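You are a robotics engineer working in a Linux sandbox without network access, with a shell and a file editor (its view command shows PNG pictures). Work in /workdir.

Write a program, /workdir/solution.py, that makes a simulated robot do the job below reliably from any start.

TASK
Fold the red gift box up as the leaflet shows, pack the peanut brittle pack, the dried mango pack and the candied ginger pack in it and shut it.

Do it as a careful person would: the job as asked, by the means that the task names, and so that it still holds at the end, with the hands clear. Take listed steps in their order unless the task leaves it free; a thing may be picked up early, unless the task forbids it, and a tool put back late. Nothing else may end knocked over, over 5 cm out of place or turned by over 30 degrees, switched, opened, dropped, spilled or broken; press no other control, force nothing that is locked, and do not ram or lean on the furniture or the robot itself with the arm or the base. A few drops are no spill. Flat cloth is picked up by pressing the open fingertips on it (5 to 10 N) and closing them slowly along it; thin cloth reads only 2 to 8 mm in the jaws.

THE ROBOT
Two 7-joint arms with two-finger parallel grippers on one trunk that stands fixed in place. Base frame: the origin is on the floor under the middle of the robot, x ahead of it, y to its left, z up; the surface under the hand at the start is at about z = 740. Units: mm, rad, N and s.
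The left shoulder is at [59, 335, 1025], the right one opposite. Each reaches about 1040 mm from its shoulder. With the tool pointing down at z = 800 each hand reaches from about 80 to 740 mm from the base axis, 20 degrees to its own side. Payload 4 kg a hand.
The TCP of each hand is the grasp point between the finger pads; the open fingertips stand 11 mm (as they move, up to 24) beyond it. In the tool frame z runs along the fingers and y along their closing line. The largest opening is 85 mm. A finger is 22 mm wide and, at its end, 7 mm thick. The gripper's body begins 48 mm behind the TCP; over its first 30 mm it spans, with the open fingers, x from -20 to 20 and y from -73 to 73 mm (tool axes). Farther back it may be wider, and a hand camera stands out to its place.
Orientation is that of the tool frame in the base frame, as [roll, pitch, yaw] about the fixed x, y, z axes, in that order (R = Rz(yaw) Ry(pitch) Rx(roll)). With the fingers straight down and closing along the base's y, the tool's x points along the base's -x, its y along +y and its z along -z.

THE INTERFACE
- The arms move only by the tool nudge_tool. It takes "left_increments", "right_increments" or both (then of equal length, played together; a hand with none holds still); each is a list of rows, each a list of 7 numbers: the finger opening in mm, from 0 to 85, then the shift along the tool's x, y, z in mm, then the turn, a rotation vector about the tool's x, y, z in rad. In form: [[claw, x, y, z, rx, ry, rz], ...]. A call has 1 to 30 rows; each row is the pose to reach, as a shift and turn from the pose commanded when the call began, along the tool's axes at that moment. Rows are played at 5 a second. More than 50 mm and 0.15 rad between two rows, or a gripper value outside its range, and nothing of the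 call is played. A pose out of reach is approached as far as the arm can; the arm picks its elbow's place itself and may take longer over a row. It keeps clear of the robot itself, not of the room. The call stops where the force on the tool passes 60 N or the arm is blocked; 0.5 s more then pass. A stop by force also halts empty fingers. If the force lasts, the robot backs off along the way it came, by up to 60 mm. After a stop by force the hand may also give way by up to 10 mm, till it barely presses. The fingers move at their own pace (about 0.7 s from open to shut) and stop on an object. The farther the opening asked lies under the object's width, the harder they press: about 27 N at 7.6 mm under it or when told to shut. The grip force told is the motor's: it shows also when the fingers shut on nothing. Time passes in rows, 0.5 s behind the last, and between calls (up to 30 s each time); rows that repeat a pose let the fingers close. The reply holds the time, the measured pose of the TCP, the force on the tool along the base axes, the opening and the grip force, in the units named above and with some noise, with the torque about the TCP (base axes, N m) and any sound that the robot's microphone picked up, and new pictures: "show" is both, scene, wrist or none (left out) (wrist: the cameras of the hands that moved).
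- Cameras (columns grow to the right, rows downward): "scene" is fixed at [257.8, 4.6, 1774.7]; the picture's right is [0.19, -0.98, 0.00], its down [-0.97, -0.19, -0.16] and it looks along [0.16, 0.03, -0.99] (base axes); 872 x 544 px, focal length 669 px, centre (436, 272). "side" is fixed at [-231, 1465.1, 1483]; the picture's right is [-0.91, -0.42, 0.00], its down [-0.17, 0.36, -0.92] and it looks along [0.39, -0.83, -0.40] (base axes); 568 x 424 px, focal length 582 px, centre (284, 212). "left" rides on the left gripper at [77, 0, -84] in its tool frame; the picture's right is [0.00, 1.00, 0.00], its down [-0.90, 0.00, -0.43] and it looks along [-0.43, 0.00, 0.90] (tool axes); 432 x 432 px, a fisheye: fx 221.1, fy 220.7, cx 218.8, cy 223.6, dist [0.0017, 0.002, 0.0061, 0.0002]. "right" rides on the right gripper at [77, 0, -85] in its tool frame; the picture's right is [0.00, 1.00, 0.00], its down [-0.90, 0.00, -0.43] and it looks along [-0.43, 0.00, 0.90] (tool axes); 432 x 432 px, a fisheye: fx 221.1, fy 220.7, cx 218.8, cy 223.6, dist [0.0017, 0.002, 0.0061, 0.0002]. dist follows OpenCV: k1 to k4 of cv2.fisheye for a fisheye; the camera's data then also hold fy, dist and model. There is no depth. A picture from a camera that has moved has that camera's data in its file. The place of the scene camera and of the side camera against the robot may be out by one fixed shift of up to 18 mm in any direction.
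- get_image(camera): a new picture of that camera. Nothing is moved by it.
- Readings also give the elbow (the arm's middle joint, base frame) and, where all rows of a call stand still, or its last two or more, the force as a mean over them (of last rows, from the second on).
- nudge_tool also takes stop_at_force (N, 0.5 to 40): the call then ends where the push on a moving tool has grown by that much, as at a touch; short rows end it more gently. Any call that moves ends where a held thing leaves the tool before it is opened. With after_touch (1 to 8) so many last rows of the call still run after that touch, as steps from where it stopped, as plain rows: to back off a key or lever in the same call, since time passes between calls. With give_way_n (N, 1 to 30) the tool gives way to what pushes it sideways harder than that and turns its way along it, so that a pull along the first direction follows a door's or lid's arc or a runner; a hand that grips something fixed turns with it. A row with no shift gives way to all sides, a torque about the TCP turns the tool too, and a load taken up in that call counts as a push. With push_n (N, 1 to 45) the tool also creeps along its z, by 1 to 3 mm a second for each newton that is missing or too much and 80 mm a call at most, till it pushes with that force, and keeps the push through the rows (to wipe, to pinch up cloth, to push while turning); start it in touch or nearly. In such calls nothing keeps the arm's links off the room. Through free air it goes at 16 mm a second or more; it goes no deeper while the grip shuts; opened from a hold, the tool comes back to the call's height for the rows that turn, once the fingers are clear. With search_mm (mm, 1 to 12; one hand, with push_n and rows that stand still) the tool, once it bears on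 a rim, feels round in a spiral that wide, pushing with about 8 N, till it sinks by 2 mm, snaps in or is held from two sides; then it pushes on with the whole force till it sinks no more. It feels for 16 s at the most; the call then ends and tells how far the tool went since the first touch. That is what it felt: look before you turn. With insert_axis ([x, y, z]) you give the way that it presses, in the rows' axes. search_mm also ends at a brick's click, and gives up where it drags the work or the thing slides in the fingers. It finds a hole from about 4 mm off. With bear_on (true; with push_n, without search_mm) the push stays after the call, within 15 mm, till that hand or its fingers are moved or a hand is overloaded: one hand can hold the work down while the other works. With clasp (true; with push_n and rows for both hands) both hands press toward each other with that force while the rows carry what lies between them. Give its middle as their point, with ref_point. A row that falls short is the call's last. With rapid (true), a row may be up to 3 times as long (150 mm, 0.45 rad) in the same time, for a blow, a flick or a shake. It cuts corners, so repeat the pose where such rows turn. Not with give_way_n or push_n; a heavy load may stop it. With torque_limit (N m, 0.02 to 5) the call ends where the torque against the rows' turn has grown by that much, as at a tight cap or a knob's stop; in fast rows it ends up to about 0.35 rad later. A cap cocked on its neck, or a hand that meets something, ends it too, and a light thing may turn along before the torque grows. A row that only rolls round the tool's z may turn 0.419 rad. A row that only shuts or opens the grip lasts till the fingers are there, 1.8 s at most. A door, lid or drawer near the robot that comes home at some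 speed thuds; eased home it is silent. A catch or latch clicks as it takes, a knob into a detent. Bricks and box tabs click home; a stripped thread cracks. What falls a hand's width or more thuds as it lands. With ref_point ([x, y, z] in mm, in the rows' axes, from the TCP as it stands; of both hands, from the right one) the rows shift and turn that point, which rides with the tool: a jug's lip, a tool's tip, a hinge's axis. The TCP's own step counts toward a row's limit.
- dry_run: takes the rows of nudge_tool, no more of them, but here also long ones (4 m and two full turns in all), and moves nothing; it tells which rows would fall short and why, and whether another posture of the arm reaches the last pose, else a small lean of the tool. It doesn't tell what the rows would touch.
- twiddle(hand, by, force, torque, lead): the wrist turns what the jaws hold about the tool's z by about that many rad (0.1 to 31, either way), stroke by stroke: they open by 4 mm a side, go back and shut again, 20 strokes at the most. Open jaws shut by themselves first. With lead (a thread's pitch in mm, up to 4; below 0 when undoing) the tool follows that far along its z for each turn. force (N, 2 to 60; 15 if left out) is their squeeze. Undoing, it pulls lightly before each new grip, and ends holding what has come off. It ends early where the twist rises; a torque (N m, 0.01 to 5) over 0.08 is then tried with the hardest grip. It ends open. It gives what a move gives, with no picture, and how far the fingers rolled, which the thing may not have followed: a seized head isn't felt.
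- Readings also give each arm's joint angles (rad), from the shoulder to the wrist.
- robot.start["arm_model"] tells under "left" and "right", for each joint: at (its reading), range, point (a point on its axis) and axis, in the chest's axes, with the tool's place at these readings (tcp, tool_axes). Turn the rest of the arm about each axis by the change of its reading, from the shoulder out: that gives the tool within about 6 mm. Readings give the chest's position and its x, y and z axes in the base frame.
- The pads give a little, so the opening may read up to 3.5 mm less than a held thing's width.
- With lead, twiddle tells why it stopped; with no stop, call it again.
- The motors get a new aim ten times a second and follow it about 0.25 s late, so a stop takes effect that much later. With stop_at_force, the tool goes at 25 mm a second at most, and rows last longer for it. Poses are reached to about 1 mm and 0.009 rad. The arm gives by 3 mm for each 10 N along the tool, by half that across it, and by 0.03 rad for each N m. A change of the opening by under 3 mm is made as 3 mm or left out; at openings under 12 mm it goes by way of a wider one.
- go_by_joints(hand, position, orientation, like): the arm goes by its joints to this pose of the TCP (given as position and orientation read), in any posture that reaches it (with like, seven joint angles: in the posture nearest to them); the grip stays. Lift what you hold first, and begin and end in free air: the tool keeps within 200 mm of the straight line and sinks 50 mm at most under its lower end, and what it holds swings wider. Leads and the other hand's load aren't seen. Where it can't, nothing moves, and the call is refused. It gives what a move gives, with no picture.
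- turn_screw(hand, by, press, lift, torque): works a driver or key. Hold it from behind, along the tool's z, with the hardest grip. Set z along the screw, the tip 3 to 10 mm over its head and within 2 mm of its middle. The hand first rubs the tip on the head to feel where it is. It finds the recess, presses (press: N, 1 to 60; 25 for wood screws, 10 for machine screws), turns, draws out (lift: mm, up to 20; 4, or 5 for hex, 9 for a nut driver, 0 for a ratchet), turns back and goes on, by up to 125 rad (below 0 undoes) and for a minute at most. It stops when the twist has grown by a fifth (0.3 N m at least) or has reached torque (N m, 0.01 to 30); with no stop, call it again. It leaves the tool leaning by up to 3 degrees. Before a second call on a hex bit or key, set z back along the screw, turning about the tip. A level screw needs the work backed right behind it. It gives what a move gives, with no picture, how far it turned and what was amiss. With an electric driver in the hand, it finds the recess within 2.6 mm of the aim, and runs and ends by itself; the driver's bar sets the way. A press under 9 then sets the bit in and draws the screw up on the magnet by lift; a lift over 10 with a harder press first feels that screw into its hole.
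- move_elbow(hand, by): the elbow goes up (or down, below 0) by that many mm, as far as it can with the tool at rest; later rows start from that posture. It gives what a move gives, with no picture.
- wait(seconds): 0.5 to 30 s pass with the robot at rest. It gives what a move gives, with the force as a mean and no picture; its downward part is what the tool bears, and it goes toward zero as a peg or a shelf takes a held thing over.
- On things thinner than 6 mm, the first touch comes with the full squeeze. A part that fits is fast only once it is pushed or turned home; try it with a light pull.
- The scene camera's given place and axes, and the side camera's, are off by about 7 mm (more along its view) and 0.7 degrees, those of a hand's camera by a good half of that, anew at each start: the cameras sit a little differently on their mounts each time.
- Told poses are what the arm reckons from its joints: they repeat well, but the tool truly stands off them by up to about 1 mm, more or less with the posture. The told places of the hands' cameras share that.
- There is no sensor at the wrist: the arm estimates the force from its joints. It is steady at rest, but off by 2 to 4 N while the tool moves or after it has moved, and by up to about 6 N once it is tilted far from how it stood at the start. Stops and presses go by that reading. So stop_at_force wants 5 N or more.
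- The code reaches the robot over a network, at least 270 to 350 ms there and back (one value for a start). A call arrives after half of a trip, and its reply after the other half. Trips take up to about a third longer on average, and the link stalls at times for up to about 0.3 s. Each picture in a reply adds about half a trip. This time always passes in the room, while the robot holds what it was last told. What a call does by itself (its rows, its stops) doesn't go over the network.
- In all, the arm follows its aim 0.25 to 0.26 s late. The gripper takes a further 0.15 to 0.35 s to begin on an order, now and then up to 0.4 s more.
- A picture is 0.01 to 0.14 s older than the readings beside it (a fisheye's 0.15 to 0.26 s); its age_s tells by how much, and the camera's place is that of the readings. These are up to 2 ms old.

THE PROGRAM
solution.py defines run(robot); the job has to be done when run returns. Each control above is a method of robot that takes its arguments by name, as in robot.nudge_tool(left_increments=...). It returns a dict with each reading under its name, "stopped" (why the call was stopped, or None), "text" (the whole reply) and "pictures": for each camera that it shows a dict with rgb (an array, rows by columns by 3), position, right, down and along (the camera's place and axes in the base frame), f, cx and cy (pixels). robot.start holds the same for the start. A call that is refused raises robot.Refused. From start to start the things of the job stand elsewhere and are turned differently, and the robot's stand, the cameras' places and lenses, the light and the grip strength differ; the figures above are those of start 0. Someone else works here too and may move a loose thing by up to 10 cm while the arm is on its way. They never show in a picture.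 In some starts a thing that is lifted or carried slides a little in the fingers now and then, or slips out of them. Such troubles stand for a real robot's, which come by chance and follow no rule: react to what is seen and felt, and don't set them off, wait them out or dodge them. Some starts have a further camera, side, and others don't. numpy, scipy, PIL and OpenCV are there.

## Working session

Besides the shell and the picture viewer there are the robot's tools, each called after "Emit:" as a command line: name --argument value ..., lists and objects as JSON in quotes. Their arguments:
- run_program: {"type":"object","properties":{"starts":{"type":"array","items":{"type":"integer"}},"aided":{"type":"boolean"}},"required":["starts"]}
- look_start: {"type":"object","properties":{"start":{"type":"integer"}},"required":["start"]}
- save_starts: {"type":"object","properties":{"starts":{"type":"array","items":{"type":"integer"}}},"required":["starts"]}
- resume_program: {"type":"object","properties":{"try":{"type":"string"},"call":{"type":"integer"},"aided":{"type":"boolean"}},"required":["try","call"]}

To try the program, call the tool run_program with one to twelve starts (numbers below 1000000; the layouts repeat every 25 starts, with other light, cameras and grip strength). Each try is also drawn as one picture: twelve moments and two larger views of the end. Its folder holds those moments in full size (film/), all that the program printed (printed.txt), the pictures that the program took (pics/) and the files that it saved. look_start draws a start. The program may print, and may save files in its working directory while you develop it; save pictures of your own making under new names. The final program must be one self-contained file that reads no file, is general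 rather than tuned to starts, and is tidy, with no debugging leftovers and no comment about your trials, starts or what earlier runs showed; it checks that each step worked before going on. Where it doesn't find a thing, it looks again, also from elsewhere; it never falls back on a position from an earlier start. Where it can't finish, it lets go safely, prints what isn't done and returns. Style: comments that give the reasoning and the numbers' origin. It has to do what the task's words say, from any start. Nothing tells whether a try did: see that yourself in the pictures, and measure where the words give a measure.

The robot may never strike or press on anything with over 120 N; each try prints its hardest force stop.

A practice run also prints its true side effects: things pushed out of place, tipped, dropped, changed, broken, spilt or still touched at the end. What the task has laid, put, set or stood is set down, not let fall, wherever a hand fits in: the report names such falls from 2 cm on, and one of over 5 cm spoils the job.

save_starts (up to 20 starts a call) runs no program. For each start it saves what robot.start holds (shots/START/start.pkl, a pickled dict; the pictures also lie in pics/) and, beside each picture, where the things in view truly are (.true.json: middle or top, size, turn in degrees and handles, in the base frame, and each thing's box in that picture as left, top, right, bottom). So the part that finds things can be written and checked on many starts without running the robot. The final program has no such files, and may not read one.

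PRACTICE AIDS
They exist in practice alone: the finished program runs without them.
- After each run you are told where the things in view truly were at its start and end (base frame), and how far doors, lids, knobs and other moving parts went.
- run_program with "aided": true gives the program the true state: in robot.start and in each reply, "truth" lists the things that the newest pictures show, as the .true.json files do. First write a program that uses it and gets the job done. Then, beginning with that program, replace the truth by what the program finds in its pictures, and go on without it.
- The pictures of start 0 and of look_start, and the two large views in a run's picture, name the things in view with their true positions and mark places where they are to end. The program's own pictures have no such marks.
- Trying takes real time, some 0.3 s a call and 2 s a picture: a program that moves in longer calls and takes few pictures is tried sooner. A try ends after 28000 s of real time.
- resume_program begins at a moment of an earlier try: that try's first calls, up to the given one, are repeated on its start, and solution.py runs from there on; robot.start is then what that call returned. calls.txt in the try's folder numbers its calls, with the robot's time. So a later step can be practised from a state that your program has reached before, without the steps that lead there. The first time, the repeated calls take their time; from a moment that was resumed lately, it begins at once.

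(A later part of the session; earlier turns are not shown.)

```bash
cd /workdir; for d in $(ls -d runs/009*); do cut -c1-200 $d/log.txt | grep -v "SHORT right\|STOP"; done
```

```text
/workdir/runs/009_start25 17:57:10
arc 30.0 err [-6.6 -0.9  2.5] F [-12.5  -2.   -0.2] 24.6 [403.0, 300.0, 741.0] 9.9
arc 45.0 err [-6.9 -1.   4. ] F [-12.6   1.3   0.7] 37.9 [403.0, 300.0, 741.0] 11.7
arc 60.0 err [-7.1 -0.9  5.4] F [-12.6  -0.6   7.1] 50.6 [403.0, 300.0, 741.0] 13.6
released err [ 0.8  0.8 -0.1] F [-0.1  1.9  2. ] 22.4 [403.0, 300.0, 741.0] 16.4
65 err [-0.1  0.1  0.3] F [-5.2  2.5 -2.1] 77.2 [403.0, 301.0, 741.0] 19.4
top 90 err [-0.8  0.5  0.3] F [-6.1  1.7  0.4] 94.6 [403.0, 301.0, 741.0] 21.1
back err [0.7 0.4 0.6] F [ 0.7  0.  -1.1] 48.1 [403.0, 301.0, 741.0] 23.5
top 105 err [0.5 0.4 0.6] F [-1.   0.8 -0.3] 46.6 [403.0, 301.0, 741.0] 25.5
back err [ 0.6  0.7 -0.2] F [1.  2.1 1. ] 46.6 [403.0, 301.0, 741.0] 28.1
top 120 err [0.4 0.3 0.7] F [-1.7  1.8  0.2] 46.6 [403.0, 301.0, 741.0] 30.3
back err [0.5 1.2 0.1] F [-0.4  0.6  0.3] 46.6 [403.0, 301.0, 741.0] 33.2
top 135 err [0.3 0.  0.2] F [-0.8 -0.2  1.5] 46.6 [403.0, 301.0, 741.0] 35.5
back err [ 0.7  0.5 -0.8] F [0.7 0.6 1.6] 46.6 [403.0, 301.0, 741.0] 38.5
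top 150 err [1.  0.5 0.3] F [-1.  -0.9  0.8] 46.6 [403.0, 301.0, 741.0] 40.9
back err [ 0.3  0.9 -0.6] F [-0.5  0.3  0.5] 46.6 [403.0, 301.0, 741.0] 44.1
ear top 60 err [0.5 0.1 0.8] F [-1.1 -0.3  1.6] 72.4 [403.0, 302.0, 741.0] 48.4
   side 71.0
back err [-0.6 -3.6  5.7] F [ 1.6 -6.4 11.3] 53.3 [403.0, 302.0, 741.0] 50.8
   side 43.7
ear top 90 err [0.7 0.2 0.6] F [-1.2 -1.8  1.2] 97.0 [403.0, 302.0, 741.0] 53.0
   side 58.0
back err [0.7 0.6 0.4] F [ 0.7  0.6 -0.7] 69.0 [403.0, 302.0, 741.0] 55.5
   side 44.5
ear top 110 err [0.6 0.2 0.3] F [-1.4 -0.2  0.1] 110.9 [403.0, 302.0, 741.0] 58.1
   side 44.9
back err [-0.2  0.3 -0.1] F [-0.3  1.8  1.1] 69.3 [403.0, 302.0, 741.0] 61.0
   side 43.8
ear top 130 err [0.7 0.3 0.5] F [-1.2  0.2  0.3] 123.9 [403.0, 302.0, 741.0] 64.0
   side 42.2
back err [ 1.1 -0.7  0.9] F [2.6 0.1 3.9] 64.3 [403.0, 302.0, 741.0] 67.3
   side 16.7
later call 51 box [404.0, 302.0, 741.0] -175.0 0 {'left side': 16.6, 'left front ear': 64.4}
18:02:05
```

```bash
cd /workdir/dev
cat > lib1.py <<'EOF'
import numpy as np, cv2, json, pickle, time, os, re, builtins
from scipy.spatial.transform import Rotation as Rot
np.set_printoptions(precision=1, suppress=True, linewidth=160)
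def print(*a,**k):
    with open('log.txt','a') as f: builtins.print(*a,file=f,**k)
def startno():
    m=re.search(r'start(\d+)',os.getcwd()); print(os.getcwd(),time.strftime('%H:%M:%S'))
    return int(m.group(1)) if m else 0
HANDS=('left','right'); UP=np.array([0,0,1.])
def sin(a): return np.sin(np.radians(a))
def cos(a): return np.cos(np.radians(a))
def turn(axis,deg): return Rot.from_rotvec(np.array(axis,float)*np.radians(deg)).as_matrix()
def attitude(heading,lean):
    c,s=cos(heading),sin(heading)
    return turn([-lean[1],lean[0],0],1)@np.array([[c,s,0],[s,-c,0],[0,0,-1]])
class Rig:
    """pose vector: x y z heading leanx leany opening"""
    def __init__(s,robot,near=None):
        s.robot=robot; s.r=robot.start; s.n=0; s.truth={}; s.fresh={}
        near=near or {'left':-180,'right':180}
        s.cmd={h:s.meas(h,near[h]) for h in HANDS}
        s.note(s.r)
    def note(s,r):
        if r.get('pictures'): s.fresh={}
        for t in r.get('truth',[]) or []:
            n=t['name'].replace('red gift box ',''); s.truth[n]=t; s.fresh[n]=t
    def meas(s,h,near=None):
        R=Rot.from_euler('xyz',s.r[h+'_orientation']).as_matrix(); up=-R[:,2]
        lean=up[:2]/max(np.hypot(*up[:2]),1e-9)*np.degrees(np.arccos(np.clip(up[2],-1,1)))
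        x=turn([-lean[1],lean[0],0],-1)@R[:,0]; hd=np.degrees(np.arctan2(x[1],x[0]))
        near=s.cmd[h][3] if near is None else near
        return np.array([*s.r[h+'_position'],near+(hd-near+180)%360-180,*lean,np.clip(s.r[h+'_opening'],0,85)])
    def force(s,h): return np.array(s.r[h+'_contact_force'],float)
    def path(s,h,way,step,spin):
        a=s.cmd[h]; out=[]
        for b in way:
            ang=abs(b[3]-a[3])+np.hypot(*(b[4:6]-a[4:6]))
            n=max(1,int(np.ceil(max(np.linalg.norm(b[:3]-a[:3])/step,ang/spin)-1e-6)))
            out+=[np.r_[(a+(b-a)*k/n)[:6],b[6]] for k in range(1,n+1)]; a=b
        return out
    def rows(s,h,P):
        a=s.cmd[h]; R=attitude(a[3],a[4:6])
        return [[float(b[6]),*map(float,R.T@(b[:3]-a[:3])),*map(float,Rot.from_matrix(R.T@attitude(b[3],b[4:6])).as_rotvec())] for b in P]
    def go(s,step=45,spin=8,show=None,left=None,right=None,**kw):
        paths={h:s.path(h,w,step,spin) for h,w in (('left',left),('right',right)) if w}
        n=max(len(p) for p in paths.values())
        paths={h:p+[p[-1]]*(n-len(p)) for h,p in paths.items()}
        i=0
        while i<n:
            j=min(n,i+30)
            while any(abs(P[j-1][3]-s.cmd[h][3])>160 for h,P in paths.items()): j-=1
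            args={h+'_increments':s.rows(h,P[i:j]) for h,P in paths.items()}
            if show and j>=n: args['show']=show
            s.r=s.robot.nudge_tool(**args,**kw); s.n+=1; s.note(s.r)
            extra=[l for l in s.r['text'].split('\n') if not l.startswith(('clock','left_','right_','chest','left joints','right joints','stopped','stops so far'))]
            if extra: print('  TEXT',s.n,' | '.join(extra)[:300])
            for h,P in paths.items():
                s.cmd[h]=P[j-1].copy()
                if s.r['stopped'] or h+' hand out of reach' in s.r['text']:
                    s.cmd[h][:6]=s.meas(h)[:6]
                    if not s.r['stopped']: print('   joints',h,np.round(s.r[h+'_joint angles'],2).tolist())
            if s.r['stopped']:
                print('  STOP',s.n,s.r['stopped'][:75]); break
            i=j
        return s.r
    def move(s,h,way,**kw): return s.go(**{h:way},**kw)
    def pic(s,cam):
        r=s.robot.get_image(camera=cam); s.note(r); s.n+=1; return r['pictures'][cam]
    def angles(s,tag=''):
        b=s.truth.get('red gift box',{})
        print(tag,'call',s.n,'t',s.r['clock'],'box',b.get('centre'),b.get('yaw'),b.get('tilt'),{k.replace('left','far').replace('right','near'):t['now'] for k,t in s.fresh.items() if abs(t.get('now',0))>0.9})
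def reach(opening): return np.interp(opening,[0,20,45,65,85],[24,23.5,21,17,11])
class Box:
    def __init__(s,g): s.g=g; s.update()
    def update(s):
        T=s.g.fresh; b=s.g.truth['red gift box']; s.yaw=(b['yaw']+360)%360-180; s.o=np.array([*b['centre'][:2],740.])
        pts=[((0,0),b['centre'][:2])]
        for n,p in (('left side',(91.5,0)),('right side',(-91.5,0)),('front wall',(0,74.1)),('back wall',(0,-74.1))):
            if n in T: pts.append((p,T[n]['pivot'][:2]))
        if 'lid' in T and abs(T.get('back wall',{}).get('now',9))<1: pts.append(((0,-122.2),T['lid']['pivot'][:2]))
        if len(pts)>=4:
            A=np.array([p[0] for p in pts],float); Bq=np.array([p[1] for p in pts],float); a=A-A.mean(0); q=Bq-Bq.mean(0)
            s.yaw=np.degrees(np.arctan2((a[:,0]*q[:,1]-a[:,1]*q[:,0]).sum(),(a*q).sum()))
            s.o[:2]=Bq.mean(0)-turn(UP,s.yaw)[:2,:2]@A.mean(0)
        s.R=turn(UP,s.yaw)
    def at(s,p,heading,lean=(0,0),opening=0,off=None):
        lean=s.R[:2,:2]@np.array(lean,float); R=attitude(heading+s.yaw,lean)
        off=np.array([0,0,reach(opening)]) if off is None else np.array(off,float)
        return np.r_[s.o+s.R@np.array(p,float)-R@off,heading+s.yaw,lean,opening]
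    def err(s,h): return s.R.T@(s.g.meas(h)[:3]-s.g.cmd[h][:3])
    def F(s,h): return s.R.T@s.g.force(h)
EOF
cat > steps1.py <<'EOF'
HALF=9.0   # half thickness of the shut fingertips
OTHER={'left':'right','right':'left'}
def raised(g,h,z=900):
    p=g.cmd[h].copy(); p[2]=max(p[2],z); return p
def hold_way(B,h,x,y,lean=28,press=16):
    sg=1 if h=='left' else -1; hd=-180*sg if 0 else 0
    at=lambda dy,z:B.at((x,y+sg*dy,z+HALF*sin(lean)),hd,(0,sg*lean))
    return [at(40,110),at(0,10)],[at(0.3*press,3-press)]*2
def fold_edge(g,B,h,hinge,out,length,heading,top,tag,name,pre=10,first=55):
    """hinge: point on the crease; out: unit vector along the flat panel"""
    hinge=np.array([*hinge,0.]); out=np.array([*out,0.])
    T=lambda u,z:B.at(hinge+out*(u+HALF)+UP*z,heading)
    arc=lambda a,r,dz=0:T(r*cos(a),dz+r*sin(a))
    def look(t):
        g.pic(h); print(tag,t,'err',B.err(h),'F',B.F(h),g.fresh.get(name,{}).get('now'),g.truth['red gift box']['centre'],g.n)
    g.move(h,[T(length+8,6),T(length+8,-0.5),T(length+8,-0.5),arc(0,length-4,-1.5),arc(0,length-pre,-2.5),arc(0,length-pre,-2.5)]+[arc(a,length-pre,-2.5) for a in range(5,first+1,5)],step=12)
    look('lift')
    r=length-9
    g.move(h,[T(length-4,length*0.75),T(length+8,length*0.55),T(length+8,3),T(length-2,3)]+[arc(a,r+d) for a,d in ((15,2),(25,1),(35,0),(45,0),(55,0),(65,0),(77,0),(90,0))],step=14)
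    return T,look
def overfold(g,B,h,T,r,top):
    face=lambda a:T(r*cos(a)+1.5*sin(a),1.5+r*sin(a)-1.5*cos(a))
    g.move(h,[face(a) for a in np.linspace(100,top,6)]+[face(top)],step=14)
    return lambda:g.move(h,[face(a) for a in np.linspace(top,85,7)[1:]]+[T(16,r-4)],step=14)
EOF
cat > e3.py <<'EOF'
def run(robot):
    g=Rig(robot); B=Box(g); v=startno()
    # photograph the right gripper with the left camera
    L=np.array([430,230,960,0,0,62,85.])
    g.go(left=[np.array([450,300,1020,-90,0,0,85.]),L*[1,1,1,0,1,1,1]+[0,0,0,-90,0,0,0]],right=[np.array([430,-100,1000,90,0,0,0.])])
    L=g.cmd['left']
    for hd,op in ((0,0),(0,45),(0,85),(-90,0)) if v==25 else ():
        g.go(right=[np.array([430,60,870,hd,0,0,op])]*5); g.pic('left'); print('shape',hd,op,g.n,g.meas('right'))
    a,b=hold_way(B,'right',-25,-25)
    g.go(left=[B.at((150,20,200),0),B.at((150,20,150),90),B.at((156,20,20),90)],right=[raised(g,'right',950)]+a)
    g.go(right=b); print('hold',B.err('right'),B.F('right'))
    T,look=fold_edge(g,B,'left',(91.5,20),(1,0),48.2,90,0,'far','left side')
    for top in (135,160,170):
        back=overfold(g,B,'left',T,39,top); look('top %d'%top); back(); look('back')
    g.go(left=[T(20,90)])
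    def ear(a,r=45,z=8,sx=1,sy=1):
        n=np.array([sx*cos(a),sy*sin(a),0]); d=np.array([-sx*sin(a),sy*cos(a),0])
        return B.at(np.array([sx*91.5,sy*70.8,z])+d*r+n*(1.5+HALF*abs(cos(a))+11*abs(sin(a))),90,(0,12))
    g.go(left=[B.at((125,116,70),90,(0,12)),B.at((125,116,8),90,(0,12))])
    for top in (150,168):
        g.go(left=[ear(a) for a in np.linspace(0 if top==150 else 70,top,13)]+[ear(top)]); g.pic('left'); g.angles('ear top %d'%top); print(B.err('left'),B.F('left'))
        g.go(left=[ear(a) for a in np.linspace(top,60,9)]); g.pic('left'); g.angles('back')
    g.go(left=[raised(g,'left')],show='wrist')
    g.r=robot.wait(seconds=10); g.pic('left'); g.angles('later')
    print(time.strftime('%H:%M:%S'))
EOF
cat lib1.py steps1.py e3.py > ../solution.py
```

```text
(no output)
```

Emit:
run_program --starts '[25,6]' --aided true

```text
start 25: the program ran to its end; ended at 85 s after 40 calls; force stops 0; side effects: gift box is still touched; picture: runs/010_start25/film.png
truly, at the start (base frame, mm): red gift box middle [404.0, 297.0, 741.0], turned -175.0 degrees; peanut brittle pack middle [481.0, -138.0, 758.0], turned 163.0 degrees; red gift box inside top [404.0, 296.0, 743.0], turned -175.0 degrees; dried mango pack middle [459.0, -213.0, 758.0], turned 163.0 degrees; candied ginger pack middle [436.0, -288.0, 758.0], turned 163.0 degrees; sweets board middle [459.0, -213.0, 744.0], turned 163.0 degrees; red gift box left back ear middle [527.0, 209.0, 741.0], turned to 0.0 degrees (shut 90.0, open 0.0); red gift box back wall middle [412.0, 199.0, 741.0], turned to -0.0 degrees (shut 90.0, open 0.0); red gift box left side middle [519.0, 306.0, 741.0], turned to 0.0 degrees (shut 90.0, open 0.0); gift box leaflet middle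 [726.0, 165.0, 873.0], turned -91.0 degrees; red gift box left lid wing middle [524.0, 112.0, 741.0], turned to 0.0 degrees (shut 90.0, open 0.0); red gift box lid middle [419.0, 107.0, 741.0], turned to -0.0 degrees (shut 90.0, open 0.0); red gift box lid flap middle [426.0, 18.0, 741.0], turned to 0.0 degrees (shut 90.0, open 0.0); red gift box left front ear middle [511.0, 406.0, 741.0], turned to -0.0 degrees (shut 90.0, open 0.0); yellow t-shirt middle [741.0, -267.0, 772.0], its own corners (two of the hem, then the upper outer ends) [[639.0, -294.0, 742.0], [728.0, -308.0, 741.0], [814.0, -339.0, 743.0], [703.0, -173.0, 741.0]], the middle of its top edge [837.0, -233.0, 749.0], 23% lying open; red gift box front wall middle [396.0, 395.0, 741.0], turned to -0.0 degrees (shut 90.0, open 0.0)
truly, at the end (base frame, mm): red gift box middle [404.0, 298.0, 741.0], turned -175.0 degrees; peanut brittle pack middle [481.0, -138.0, 758.0], turned 163.0 degrees; red gift box inside top [404.0, 297.0, 743.0], turned -175.0 degrees; dried mango pack middle [459.0, -213.0, 758.0], turned 163.0 degrees; candied ginger pack middle [436.0, -288.0, 758.0], turned 163.0 degrees; red gift box back wall middle [413.0, 200.0, 741.0], turned to 0.0 degrees (shut 90.0, open 0.0); red gift box right side middle [289.0, 288.0, 742.0], turned to 0.0 degrees (shut 90.0, open 0.0); red gift box right back ear middle [298.0, 191.0, 742.0], turned to 0.0 degrees (shut 90.0, open 0.0); red gift box left side middle [502.0, 307.0, 765.0], turned to 72.9 degrees (shut 90.0, open 0.0); red gift box left front ear middle [468.0, 375.0, 773.0], turned to 89.2 degrees (shut 90.0, open 0.0); red gift box front wall middle [395.0, 396.0, 742.0], turned to 0.0 degrees (shut 90.0, open 0.0);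 red gift box left back ear middle [516.0, 211.0, 763.0], turned to -11.4 degrees (shut 90.0, open 0.0); red gift box lid middle [421.0, 108.0, 742.0], turned to -0.0 degrees (shut 90.0, open 0.0); red gift box right front ear middle [280.0, 387.0, 742.0], turned to 0.0 degrees (shut 90.0, open 0.0); red gift box wall top middle [393.0, 423.0, 742.0], turned to -0.0 degrees (shut 90.0, open 0.0); red gift box inner wall middle [390.0, 450.0, 742.0], turned to -0.0 degrees (shut 90.0, open 0.0)
truly, parts that move: red gift box left back ear turns from 90 (shut) to 0 (open) degrees: 0 at the start, -27.1 to 0 on the way, -11.4 at the end; red gift box back wall turns from 90 (shut) to 0 (open) degrees: -0 at the start, -0 to -0 on the way, 0 at the end; red gift box left side turns from 90 (shut) to 0 (open) degrees: 0 at the start, 0 to 146.6 on the way, 72.9 at the end; red gift box left lid wing turns from 90 (shut) to 0 (open) degrees: 0 at the start, 0 to 0 on the way, 0 at the end; red gift box lid turns from 90 (shut) to 0 (open) degrees: -0 at the start, -0 to -0 on the way, -0 at the end; red gift box lid flap turns from 90 (shut) to 0 (open) degrees: 0 at the start, 0 to 0 on the way, 0 at the end; red gift box left front ear turns from 90 (shut) to 0 (open) degrees: -0 at the start, -27.1 to 165.4 on the way, 89.2 at the end; red gift box front wall turns from 90 (shut) to 0 (open) degrees: -0 at the start, -0 to -0 on the way, 0 at the end

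start 6: the program ran to its end; ended at 70 s after 32 calls; force stops 0; side effects: gift box is still touched; picture: runs/010_start6/film.png
truly, at the start (base frame, mm): red gift box middle [449.0, 204.0, 741.0], turned -167.0 degrees; peanut brittle pack middle [340.0, -207.0, 758.0], turned -103.0 degrees; red gift box inside top [450.0, 202.0, 743.0], turned -167.0 degrees; dried mango pack middle [416.0, -224.0, 758.0], turned -103.0 degrees; candied ginger pack middle [492.0, -242.0, 758.0], turned -103.0 degrees; sweets board middle [416.0, -224.0, 744.0], turned -103.0 degrees; red gift box lid flap middle [512.0, -69.0, 741.0], turned to 0.0 degrees (shut 90.0, open 0.0); red gift box back wall middle [471.0, 108.0, 741.0], turned to -0.0 degrees (shut 90.0, open 0.0); red gift box right back ear middle [359.0, 83.0, 741.0], turned to 0.0 degrees (shut 90.0, open 0.0); red gift box right side middle [336.0, 178.0, 741.0], turned to 0.0 degrees (shut 90.0, open 0.0); red gift box right lid wing middle [390.0, -9.0, 741.0], turned to 0.0 degrees (shut 90.0, open 0.0); red gift box lid middle [492.0, 17.0, 741.0], turned to -0.0 degrees (shut 90.0, open 0.0); red gift box left back ear middle [584.0, 134.0, 741.0], turned to 0.0 degrees (shut 90.0, open 0.0); yellow t-shirt middle [741.0, -367.0, 772.0], its own corners (two of the hem, then the upper outer ends) [[639.0, -394.0, 742.0], [728.0, -408.0, 741.0], [814.0, -439.0, 743.0], [703.0, -273.0, 741.0]], the middle of its top edge [837.0, -333.0, 749.0], 23% lying open; red gift box left side middle [562.0, 230.0, 741.0], turned to 0.0 degrees (shut 90.0, open 0.0); red gift box front wall middle [427.0, 300.0, 741.0], turned to -0.0 degrees (shut 90.0, open 0.0)
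truly, at the end (base frame, mm): red gift box middle [450.0, 205.0, 741.0], turned -166.0 degrees; peanut brittle pack middle [340.0, -207.0, 758.0], turned -103.0 degrees; red gift box inside top [450.0, 203.0, 743.0], turned -166.0 degrees; dried mango pack middle [416.0, -224.0, 758.0], turned -103.0 degrees; candied ginger pack middle [492.0, -242.0, 758.0], turned -103.0 degrees; red gift box back wall middle [473.0, 109.0, 741.0], turned to 0.0 degrees (shut 90.0, open 0.0); red gift box right side middle [337.0, 177.0, 742.0], turned to 0.0 degrees (shut 90.0, open 0.0); red gift box right back ear middle [361.0, 83.0, 742.0], turned to 0.0 degrees (shut 90.0, open 0.0); red gift box left side middle [545.0, 228.0, 765.0], turned to 73.8 degrees (shut 90.0, open 0.0); red gift box left front ear middle [501.0, 291.0, 773.0], turned to 88.7 degrees (shut 90.0, open 0.0); red gift box front wall middle [427.0, 300.0, 742.0], turned to -0.0 degrees (shut 90.0, open 0.0); red gift box left back ear middle [574.0, 135.0, 763.0], turned to -13.8 degrees (shut 90.0, open 0.0); red gift box lid middle [495.0, 19.0, 742.0], turned to -0.0 degrees (shut 90.0, open 0.0); red gift box right front ear middle [314.0, 275.0, 742.0], turned to -0.0 degrees (shut 90.0, open 0.0); red gift box wall top middle [420.0, 327.0, 742.0], turned to -0.0 degrees (shut 90.0, open 0.0); red gift box inner wall middle [414.0, 353.0, 742.0], turned to -0.0 degrees (shut 90.0, open 0.0)
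truly, parts that move: red gift box lid flap turns from 90 (shut) to 0 (open) degrees: 0 at the start, 0 to 0 on the way, 0 at the end; red gift box back wall turns from 90 (shut) to 0 (open) degrees: -0 at the start, -0 to -0 on the way, 0 at the end; red gift box right back ear turns from 90 (shut) to 0 (open) degrees: 0 at the start, 0 to 0 on the way, 0 at the end; red gift box right side turns from 90 (shut) to 0 (open) degrees: 0 at the start, 0 to 0 on the way, 0 at the end; red gift box right lid wing turns from 90 (shut) to 0 (open) degrees: 0 at the start, 0 to 0 on the way, -0 at the end; red gift box lid turns from 90 (shut) to 0 (open) degrees: -0 at the start, -0 to -0 on the way, -0 at the end; red gift box left back ear turns from 90 (shut) to 0 (open) degrees: 0 at the start, -28.5 to 0 on the way, -13.8 at the end; red gift box left side turns from 90 (shut) to 0 (open) degrees: 0 at the start, 0 to 147.5 on the way, 73.8 at the end
```

```bash
cd /workdir; for d in $(ls -d runs/010*); do cut -c1-200 $d/log.txt; ls $d/pics/*png | xargs -n1 basename | tr '\n' ' '; done
```

```text
/workdir/runs/010_start25 18:08:07
shape 0 0 3 [429.8  60.3 870.7   0.1   0.2   0.    0. ]
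shape 0 45 5 [429.8  60.4 870.8   0.2   0.2   0.   44.8]
shape 0 85 7 [429.8  60.4 870.8   0.2   0.2   0.   84.8]
shape -90 0 9 [430.   60.1 870.3 -90.   -0.   -0.1   0. ]
hold [-0.1  3.4 11.9] [-3.7  0.9 17.1]
far lift err [6.5 0.3 3.6] F [11.3  1.5  1.8] 44.2 [403.0, 298.0, 741.0] 14
far top 135 err [-0.1 -0.4  1. ] F [ 2.9 -1.2  3.9] 128.4 [403.0, 298.0, 741.0] 17
far back err [-0.3  0.1  0. ] F [-0.5 -1.5 -0.7] 75.9 [403.0, 298.0, 741.0] 19
far top 160 err [ 2.8 -0.7  6.9] F [ 4.9  0.7 14.9] 142.4 [403.0, 298.0, 741.0] 21
far back err [-0.3 -0.8  0.3] F [-2.7 -1.6  1.7] 76.0 [403.0, 298.0, 741.0] 23
far top 170 err [ 4.2 -0.6 10.1] F [ 5.1 -0.3 19.9] 146.6 [403.0, 298.0, 741.0] 25
far back err [-0.6  0.2 -0.5] F [-1.3  0.1  1.7] 81.4 [403.0, 298.0, 741.0] 27
ear top 150 call 31 t 60.9 box [404.0, 298.0, 741.0] -175.0 0 {'far front ear': 147.4, 'far side': 79.2, 'far back ear': -11.4}
[-1.  -0.8 -0.2] [-0.3  0.2  1.4]
back call 33 t 63.9 box [404.0, 298.0, 741.0] -175.0 0 {'far front ear': 78.3, 'far side': 78.8, 'far back ear': -11.4}
ear top 168 call 35 t 68.0 box [404.0, 298.0, 741.0] -175.0 0 {'far front ear': 165.2, 'far side': 72.8, 'far back ear': -11.4}
[-0.4 -0.8  0.3] [-0.6  0.   2.2]
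back call 37 t 71.0 box [404.0, 298.0, 741.0] -175.0 0 {'far front ear': 89.2, 'far side': 72.9, 'far back ear': -11.4}
later call 39 t 83.9 box [404.0, 298.0, 741.0] -175.0 0 {'far side': 72.9, 'far front ear': 89.2, 'far back ear': -11.4}
18:12:00
000_left.png 000_right.png 000_scene.png 000_side.png 004_left.png 006_left.png 009_left.png 011_left.png 018_left.png 022_left.png 024_left.png 027_left.png 029_left.png 032_left.png 034_left.png 039_left.png 042_left.png 044_left.png 047_left.png 048_left.png 051_left.png /workdir/runs/010_start6 18:08:07
hold [-0.5  2.9 11.9] [-5.8  1.4 18.4]
far lift err [6.4 0.9 4.4] F [9.2 0.1 3. ] 45.1 [449.0, 204.0, 741.0] 6
far top 135 err [-0.2 -0.2  1. ] F [2.2 0.2 2.7] 129.2 [449.0, 204.0, 741.0] 9
far back err [-0.  -0.4 -0.4] F [1.3 1.2 2.3] 76.1 [449.0, 204.0, 741.0] 11
far top 160 err [ 2.8 -0.5  7.4] F [ 3.2  0.3 13. ] 142.6 [449.0, 204.0, 741.0] 13
far back err [-0.9 -0.6 -0.5] F [ 1.3 -0.4 -0.2] 76.4 [449.0, 204.0, 741.0] 15
far top 170 err [ 3.5 -0.7 10.8] F [ 2.   1.3 21.3] 147.5 [449.0, 204.0, 741.0] 17
far back err [-0.1 -0.5 -0.1] F [ 2.  -1.2 -0.1] 81.8 [449.0, 204.0, 741.0] 19
ear top 150 call 23 t 46.6 box [449.0, 204.0, 741.0] -167.0 0 {'far front ear': 146.5, 'far side': 78.9, 'far back ear': -13.8}
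[-1.2 -0.5  0.1] [-0.4 -0.3  2.1]
back call 25 t 49.6 box [449.0, 204.0, 741.0] -167.0 0 {'far front ear': 77.9, 'far side': 78.1, 'far back ear': -13.8}
ear top 168 call 27 t 53.7 box [449.0, 204.0, 741.0] -167.0 0 {'far front ear': 164.2, 'far side': 73.7, 'far back ear': -13.8}
[-1.1 -0.2 -0.3] [0.2 0.1 1. ]
back call 29 t 56.7 box [450.0, 204.0, 741.0] -166.0 0 {'far front ear': 88.7, 'far side': 73.8, 'far back ear': -13.8}
later call 31 t 69.6 box [450.0, 205.0, 741.0] -166.0 0 {'far side': 73.8, 'far front ear': 88.7, 'far back ear': -13.8}
18:11:24
000_left.png 000_right.png 000_scene.png 000_side.png 008_left.png 012_left.png 014_left.png 017_left.png 019_left.png 022_left.png 024_left.png 029_left.png 032_left.png 034_left.png 037_left.png 038_left.png 041_left.png 
```

```bash
cd /workdir; ls; ls dev runs; cat dev/lib1.py dev/steps1.py dev/e3.py
```

```text
dev
pics
runs
scratch
shots
solution.py
start0
dev:
e1.py
e2.py
e3.py
lib0.py
lib1.py
steps1.py

runs:
003_start0
004_start0
005_start0
006_start0
006_start25
006_start50
007_start0
008_start0
008_start100
008_start125
008_start25
008_start50
008_start75
009_start25
010_start25
010_start6
import numpy as np, cv2, json, pickle, time, os, re, builtins
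from scipy.spatial.transform import Rotation as Rot
np.set_printoptions(precision=1, suppress=True, linewidth=160)
def print(*a,**k):
    with open('log.txt','a') as f: builtins.print(*a,file=f,**k)
def startno():
    m=re.search(r'start(\d+)',os.getcwd()); print(os.getcwd(),time.strftime('%H:%M:%S'))
    return int(m.group(1)) if m else 0
HANDS=('left','right'); UP=np.array([0,0,1.])
def sin(a): return np.sin(np.radians(a))
def cos(a): return np.cos(np.radians(a))
def turn(axis,deg): return Rot.from_rotvec(np.array(axis,float)*np.radians(deg)).as_matrix()
def attitude(heading,lean):
    c,s=cos(heading),sin(heading)
    return turn([-lean[1],lean[0],0],1)@np.array([[c,s,0],[s,-c,0],[0,0,-1]])
class Rig:
    """pose vector: x y z heading leanx leany opening"""
    def __init__(s,robot,near=None):
        s.robot=robot; s.r=robot.start; s.n=0; s.truth={}; s.fresh={}
        near=near or {'left':-180,'right':180}
        s.cmd={h:s.meas(h,near[h]) for h in HANDS}
        s.note(s.r)
    def note(s,r):
        if r.get('pictures'): s.fresh={}
        for t in r.get('truth',[]) or []:
            n=t['name'].replace('red gift box ',''); s.truth[n]=t; s.fresh[n]=t
    def meas(s,h,near=None):
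        R=Rot.from_euler('xyz',s.r[h+'_orientation']).as_matrix(); up=-R[:,2]
        lean=up[:2]/max(np.hypot(*up[:2]),1e-9)*np.degrees(np.arccos(np.clip(up[2],-1,1)))
        x=turn([-lean[1],lean[0],0],-1)@R[:,0]; hd=np.degrees(np.arctan2(x[1],x[0]))
        near=s.cmd[h][3] if near is None else near
        return np.array([*s.r[h+'_position'],near+(hd-near+180)%360-180,*lean,np.clip(s.r[h+'_opening'],0,85)])
    def force(s,h): return np.array(s.r[h+'_contact_force'],float)
    def path(s,h,way,step,spin):
        a=s.cmd[h]; out=[]
        for b in way:
            ang=abs(b[3]-a[3])+np.hypot(*(b[4:6]-a[4:6]))
            n=max(1,int(np.ceil(max(np.linalg.norm(b[:3]-a[:3])/step,ang/spin)-1e-6)))
            out+=[np.r_[(a+(b-a)*k/n)[:6],b[6]] for k in range(1,n+1)]; a=b
        return out
    def rows(s,h,P):
        a=s.cmd[h]; R=attitude(a[3],a[4:6])
        return [[float(b[6]),*map(float,R.T@(b[:3]-a[:3])),*map(float,Rot.from_matrix(R.T@attitude(b[3],b[4:6])).as_rotvec())] for b in P]
    def go(s,step=45,spin=8,show=None,left=None,right=None,**kw):
        paths={h:s.path(h,w,step,spin) for h,w in (('left',left),('right',right)) if w}
        n=max(len(p) for p in paths.values())
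        paths={h:p+[p[-1]]*(n-len(p)) for h,p in paths.items()}
        i=0
        while i<n:
            j=min(n,i+30)
            while any(abs(P[j-1][3]-s.cmd[h][3])>160 for h,P in paths.items()): j-=1
            args={h+'_increments':s.rows(h,P[i:j]) for h,P in paths.items()}
            if show and j>=n: args['show']=show
            s.r=s.robot.nudge_tool(**args,**kw); s.n+=1; s.note(s.r)
            extra=[l for l in s.r['text'].split('\n') if not l.startswith(('clock','left_','right_','chest','left joints','right joints','stopped','stops so far'))]
            if extra: print('  TEXT',s.n,' | '.join(extra)[:300])
            for h,P in paths.items():
                s.cmd[h]=P[j-1].copy()
                if s.r['stopped'] or h+' hand out of reach' in s.r['text']:
                    s.cmd[h][:6]=s.meas(h)[:6]
                    if not s.r['stopped']: print('   joints',h,np.round(s.r[h+'_joint angles'],2).tolist())
            if s.r['stopped']:
                print('  STOP',s.n,s.r['stopped'][:75]); break
            i=j
        return s.r
    def move(s,h,way,**kw): return s.go(**{h:way},**kw)
    def pic(s,cam):
        r=s.robot.get_image(camera=cam); s.note(r); s.n+=1; return r['pictures'][cam]
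    def angles(s,tag=''):
        b=s.truth.get('red gift box',{})
        print(tag,'call',s.n,'t',s.r['clock'],'box',b.get('centre'),b.get('yaw'),b.get('tilt'),{k.replace('left','far').replace('right','near'):t['now'] for k,t in s.fresh.items() if abs(t.get('now',0))>0.9})
def reach(opening): return np.interp(opening,[0,20,45,65,85],[24,23.5,21,17,11])
class Box:
    def __init__(s,g): s.g=g; s.update()
    def update(s):
        T=s.g.fresh; b=s.g.truth['red gift box']; s.yaw=(b['yaw']+360)%360-180; s.o=np.array([*b['centre'][:2],740.])
        pts=[((0,0),b['centre'][:2])]
        for n,p in (('left side',(91.5,0)),('right side',(-91.5,0)),('front wall',(0,74.1)),('back wall',(0,-74.1))):
            if n in T: pts.append((p,T[n]['pivot'][:2]))
        if 'lid' in T and abs(T.get('back wall',{}).get('now',9))<1: pts.append(((0,-122.2),T['lid']['pivot'][:2]))
        if len(pts)>=4:
            A=np.array([p[0] for p in pts],float); Bq=np.array([p[1] for p in pts],float); a=A-A.mean(0); q=Bq-Bq.mean(0)
            s.yaw=np.degrees(np.arctan2((a[:,0]*q[:,1]-a[:,1]*q[:,0]).sum(),(a*q).sum()))
            s.o[:2]=Bq.mean(0)-turn(UP,s.yaw)[:2,:2]@A.mean(0)
        s.R=turn(UP,s.yaw)
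    def at(s,p,heading,lean=(0,0),opening=0,off=None):
        lean=s.R[:2,:2]@np.array(lean,float); R=attitude(heading+s.yaw,lean)
        off=np.array([0,0,reach(opening)]) if off is None else np.array(off,float)
        return np.r_[s.o+s.R@np.array(p,float)-R@off,heading+s.yaw,lean,opening]
    def err(s,h): return s.R.T@(s.g.meas(h)[:3]-s.g.cmd[h][:3])
    def F(s,h): return s.R.T@s.g.force(h)
HALF=9.0   # half thickness of the shut fingertips
OTHER={'left':'right','right':'left'}
def raised(g,h,z=900):
    p=g.cmd[h].copy(); p[2]=max(p[2],z); return p
def hold_way(B,h,x,y,lean=28,press=16):
    sg=1 if h=='left' else -1; hd=-180*sg if 0 else 0
    at=lambda dy,z:B.at((x,y+sg*dy,z+HALF*sin(lean)),hd,(0,sg*lean))
    return [at(40,110),at(0,10)],[at(0.3*press,3-press)]*2
def fold_edge(g,B,h,hinge,out,length,heading,top,tag,name,pre=10,first=55):
    """hinge: point on the crease; out: unit vector along the flat panel"""
    hinge=np.array([*hinge,0.]); out=np.array([*out,0.])
    T=lambda u,z:B.at(hinge+out*(u+HALF)+UP*z,heading)
    arc=lambda a,r,dz=0:T(r*cos(a),dz+r*sin(a))
    def look(t):
        g.pic(h); print(tag,t,'err',B.err(h),'F',B.F(h),g.fresh.get(name,{}).get('now'),g.truth['red gift box']['centre'],g.n)
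    g.move(h,[T(length+8,6),T(length+8,-0.5),T(length+8,-0.5),arc(0,length-4,-1.5),arc(0,length-pre,-2.5),arc(0,length-pre,-2.5)]+[arc(a,length-pre,-2.5) for a in range(5,first+1,5)],step=12)
    look('lift')
    r=length-9
    g.move(h,[T(length-4,length*0.75),T(length+8,length*0.55),T(length+8,3),T(length-2,3)]+[arc(a,r+d) for a,d in ((15,2),(25,1),(35,0),(45,0),(55,0),(65,0),(77,0),(90,0))],step=14)
    return T,look
def overfold(g,B,h,T,r,top):
    face=lambda a:T(r*cos(a)+1.5*sin(a),1.5+r*sin(a)-1.5*cos(a))
    g.move(h,[face(a) for a in np.linspace(100,top,6)]+[face(top)],step=14)
    return lambda:g.move(h,[face(a) for a in np.linspace(top,85,7)[1:]]+[T(16,r-4)],step=14)
def run(robot):
    g=Rig(robot); B=Box(g); v=startno()
    # photograph the right gripper with the left camera
    L=np.array([430,230,960,0,0,62,85.])
    g.go(left=[np.array([450,300,1020,-90,0,0,85.]),L*[1,1,1,0,1,1,1]+[0,0,0,-90,0,0,0]],right=[np.array([430,-100,1000,90,0,0,0.])])
    L=g.cmd['left']
    for hd,op in ((0,0),(0,45),(0,85),(-90,0)) if v==25 else ():
        g.go(right=[np.array([430,60,870,hd,0,0,op])]*5); g.pic('left'); print('shape',hd,op,g.n,g.meas('right'))
    a,b=hold_way(B,'right',-25,-25)
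    g.go(left=[B.at((150,20,200),0),B.at((150,20,150),90),B.at((156,20,20),90)],right=[raised(g,'right',950)]+a)
    g.go(right=b); print('hold',B.err('right'),B.F('right'))
    T,look=fold_edge(g,B,'left',(91.5,20),(1,0),48.2,90,0,'far','left side')
    for top in (135,160,170):
        back=overfold(g,B,'left',T,39,top); look('top %d'%top); back(); look('back')
    g.go(left=[T(20,90)])
    def ear(a,r=45,z=8,sx=1,sy=1):
        n=np.array([sx*cos(a),sy*sin(a),0]); d=np.array([-sx*sin(a),sy*cos(a),0])
        return B.at(np.array([sx*91.5,sy*70.8,z])+d*r+n*(1.5+HALF*abs(cos(a))+11*abs(sin(a))),90,(0,12))
    g.go(left=[B.at((125,116,70),90,(0,12)),B.at((125,116,8),90,(0,12))])
    for top in (150,168):
        g.go(left=[ear(a) for a in np.linspace(0 if top==150 else 70,top,13)]+[ear(top)]); g.pic('left'); g.angles('ear top %d'%top); print(B.err('left'),B.F('left'))
        g.go(left=[ear(a) for a in np.linspace(top,60,9)]); g.pic('left'); g.angles('back')
    g.go(left=[raised(g,'left')],show='wrist')
    g.r=robot.wait(seconds=10); g.pic('left'); g.angles('later')
    print(time.strftime('%H:%M:%S'))
```

```bash
cd /workdir; cat runs/010_start25/log.txt | head -150; ls runs/010_start25/pics | head -100; cat scratch/mont.py scratch/cam.py
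```

```text
/workdir/runs/010_start25 18:08:07
shape 0 0 3 [429.8  60.3 870.7   0.1   0.2   0.    0. ]
shape 0 45 5 [429.8  60.4 870.8   0.2   0.2   0.   44.8]
shape 0 85 7 [429.8  60.4 870.8   0.2   0.2   0.   84.8]
shape -90 0 9 [430.   60.1 870.3 -90.   -0.   -0.1   0. ]
hold [-0.1  3.4 11.9] [-3.7  0.9 17.1]
far lift err [6.5 0.3 3.6] F [11.3  1.5  1.8] 44.2 [403.0, 298.0, 741.0] 14
far top 135 err [-0.1 -0.4  1. ] F [ 2.9 -1.2  3.9] 128.4 [403.0, 298.0, 741.0] 17
far back err [-0.3  0.1  0. ] F [-0.5 -1.5 -0.7] 75.9 [403.0, 298.0, 741.0] 19
far top 160 err [ 2.8 -0.7  6.9] F [ 4.9  0.7 14.9] 142.4 [403.0, 298.0, 741.0] 21
far back err [-0.3 -0.8  0.3] F [-2.7 -1.6  1.7] 76.0 [403.0, 298.0, 741.0] 23
far top 170 err [ 4.2 -0.6 10.1] F [ 5.1 -0.3 19.9] 146.6 [403.0, 298.0, 741.0] 25
far back err [-0.6  0.2 -0.5] F [-1.3  0.1  1.7] 81.4 [403.0, 298.0, 741.0] 27
ear top 150 call 31 t 60.9 box [404.0, 298.0, 741.0] -175.0 0 {'far front ear': 147.4, 'far side': 79.2, 'far back ear': -11.4}
[-1.  -0.8 -0.2] [-0.3  0.2  1.4]
back call 33 t 63.9 box [404.0, 298.0, 741.0] -175.0 0 {'far front ear': 78.3, 'far side': 78.8, 'far back ear': -11.4}
ear top 168 call 35 t 68.0 box [404.0, 298.0, 741.0] -175.0 0 {'far front ear': 165.2, 'far side': 72.8, 'far back ear': -11.4}
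[-0.4 -0.8  0.3] [-0.6  0.   2.2]
back call 37 t 71.0 box [404.0, 298.0, 741.0] -175.0 0 {'far front ear': 89.2, 'far side': 72.9, 'far back ear': -11.4}
later call 39 t 83.9 box [404.0, 298.0, 741.0] -175.0 0 {'far side': 72.9, 'far front ear': 89.2, 'far back ear': -11.4}
18:12:00
000_left.json
000_left.png
000_right.json
000_right.png
000_scene.json
000_scene.png
000_side.json
000_side.png
004_left.json
004_left.png
006_left.json
006_left.png
009_left.json
009_left.png
011_left.json
011_left.png
018_left.json
018_left.png
022_left.json
022_left.png
024_left.json
024_left.png
027_left.json
027_left.png
029_left.json
029_left.png
032_left.json
032_left.png
034_left.json
034_left.png
039_left.json
039_left.png
042_left.json
042_left.png
044_left.json
044_left.png
047_left.json
047_left.png
048_left.json
048_left.png
051_left.json
051_left.png
import sys, cv2, numpy as np
def mont(files, out, cols=3, scale=1.0, labels=None):
    ims=[cv2.imread(f) for f in files]
    h=max(i.shape[0] for i in ims); w=max(i.shape[1] for i in ims)
    rows=(len(ims)+cols-1)//cols
    M=np.zeros((rows*h,cols*w,3),np.uint8)
    for k,i in enumerate(ims):
        r,c=divmod(k,cols); M[r*h:r*h+i.shape[0],c*w:c*w+i.shape[1]]=i
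        cv2.putText(M,(labels[k] if labels else files[k][-28:]),(c*w+5,r*h+20),0,0.6,(0,255,255),2)
    if scale!=1: M=cv2.resize(M,None,fx=scale,fy=scale,interpolation=cv2.INTER_AREA if scale<1 else cv2.INTER_CUBIC)
    cv2.imwrite(out,M)
if __name__=='__main__':
    mont(sys.argv[4:],sys.argv[1],int(sys.argv[2]),float(sys.argv[3]))
import numpy as np, cv2, json
def load(f):
    c=json.load(open(f[:-4]+'.json')); c['rgb']=cv2.imread(f)[:,:,::-1].copy()
    for k in ('position','right','down','along'): c[k]=np.array(c[k],float)
    return c
def project(c,P):
    d=np.asarray(P,float)-c['position']
    x,y,z=d@c['right'],d@c['down'],d@c['along']
    if c.get('model')=='fisheye':
        r=np.hypot(x,y)+1e-9; t=np.arctan2(r,z); k=c['dist']
        td=t*(1+k[0]*t**2+k[1]*t**4+k[2]*t**6+k[3]*t**8)
        return np.stack([c['cx']+c['f']*td*x/r,c['cy']+c['fy']*td*y/r],-1)
    return np.stack([c['cx']+c['f']*x/z,c['cy']+c['f']*y/z],-1)
def rect(c,o,ex,ey,us,vs):
    U,V=np.meshgrid(us,vs); P=o+U[...,None]*ex+V[...,None]*ey
    uv=project(c,P).astype(np.float32)
    return cv2.remap(c['rgb'],uv[...,0],uv[...,1],cv2.INTER_CUBIC)
```

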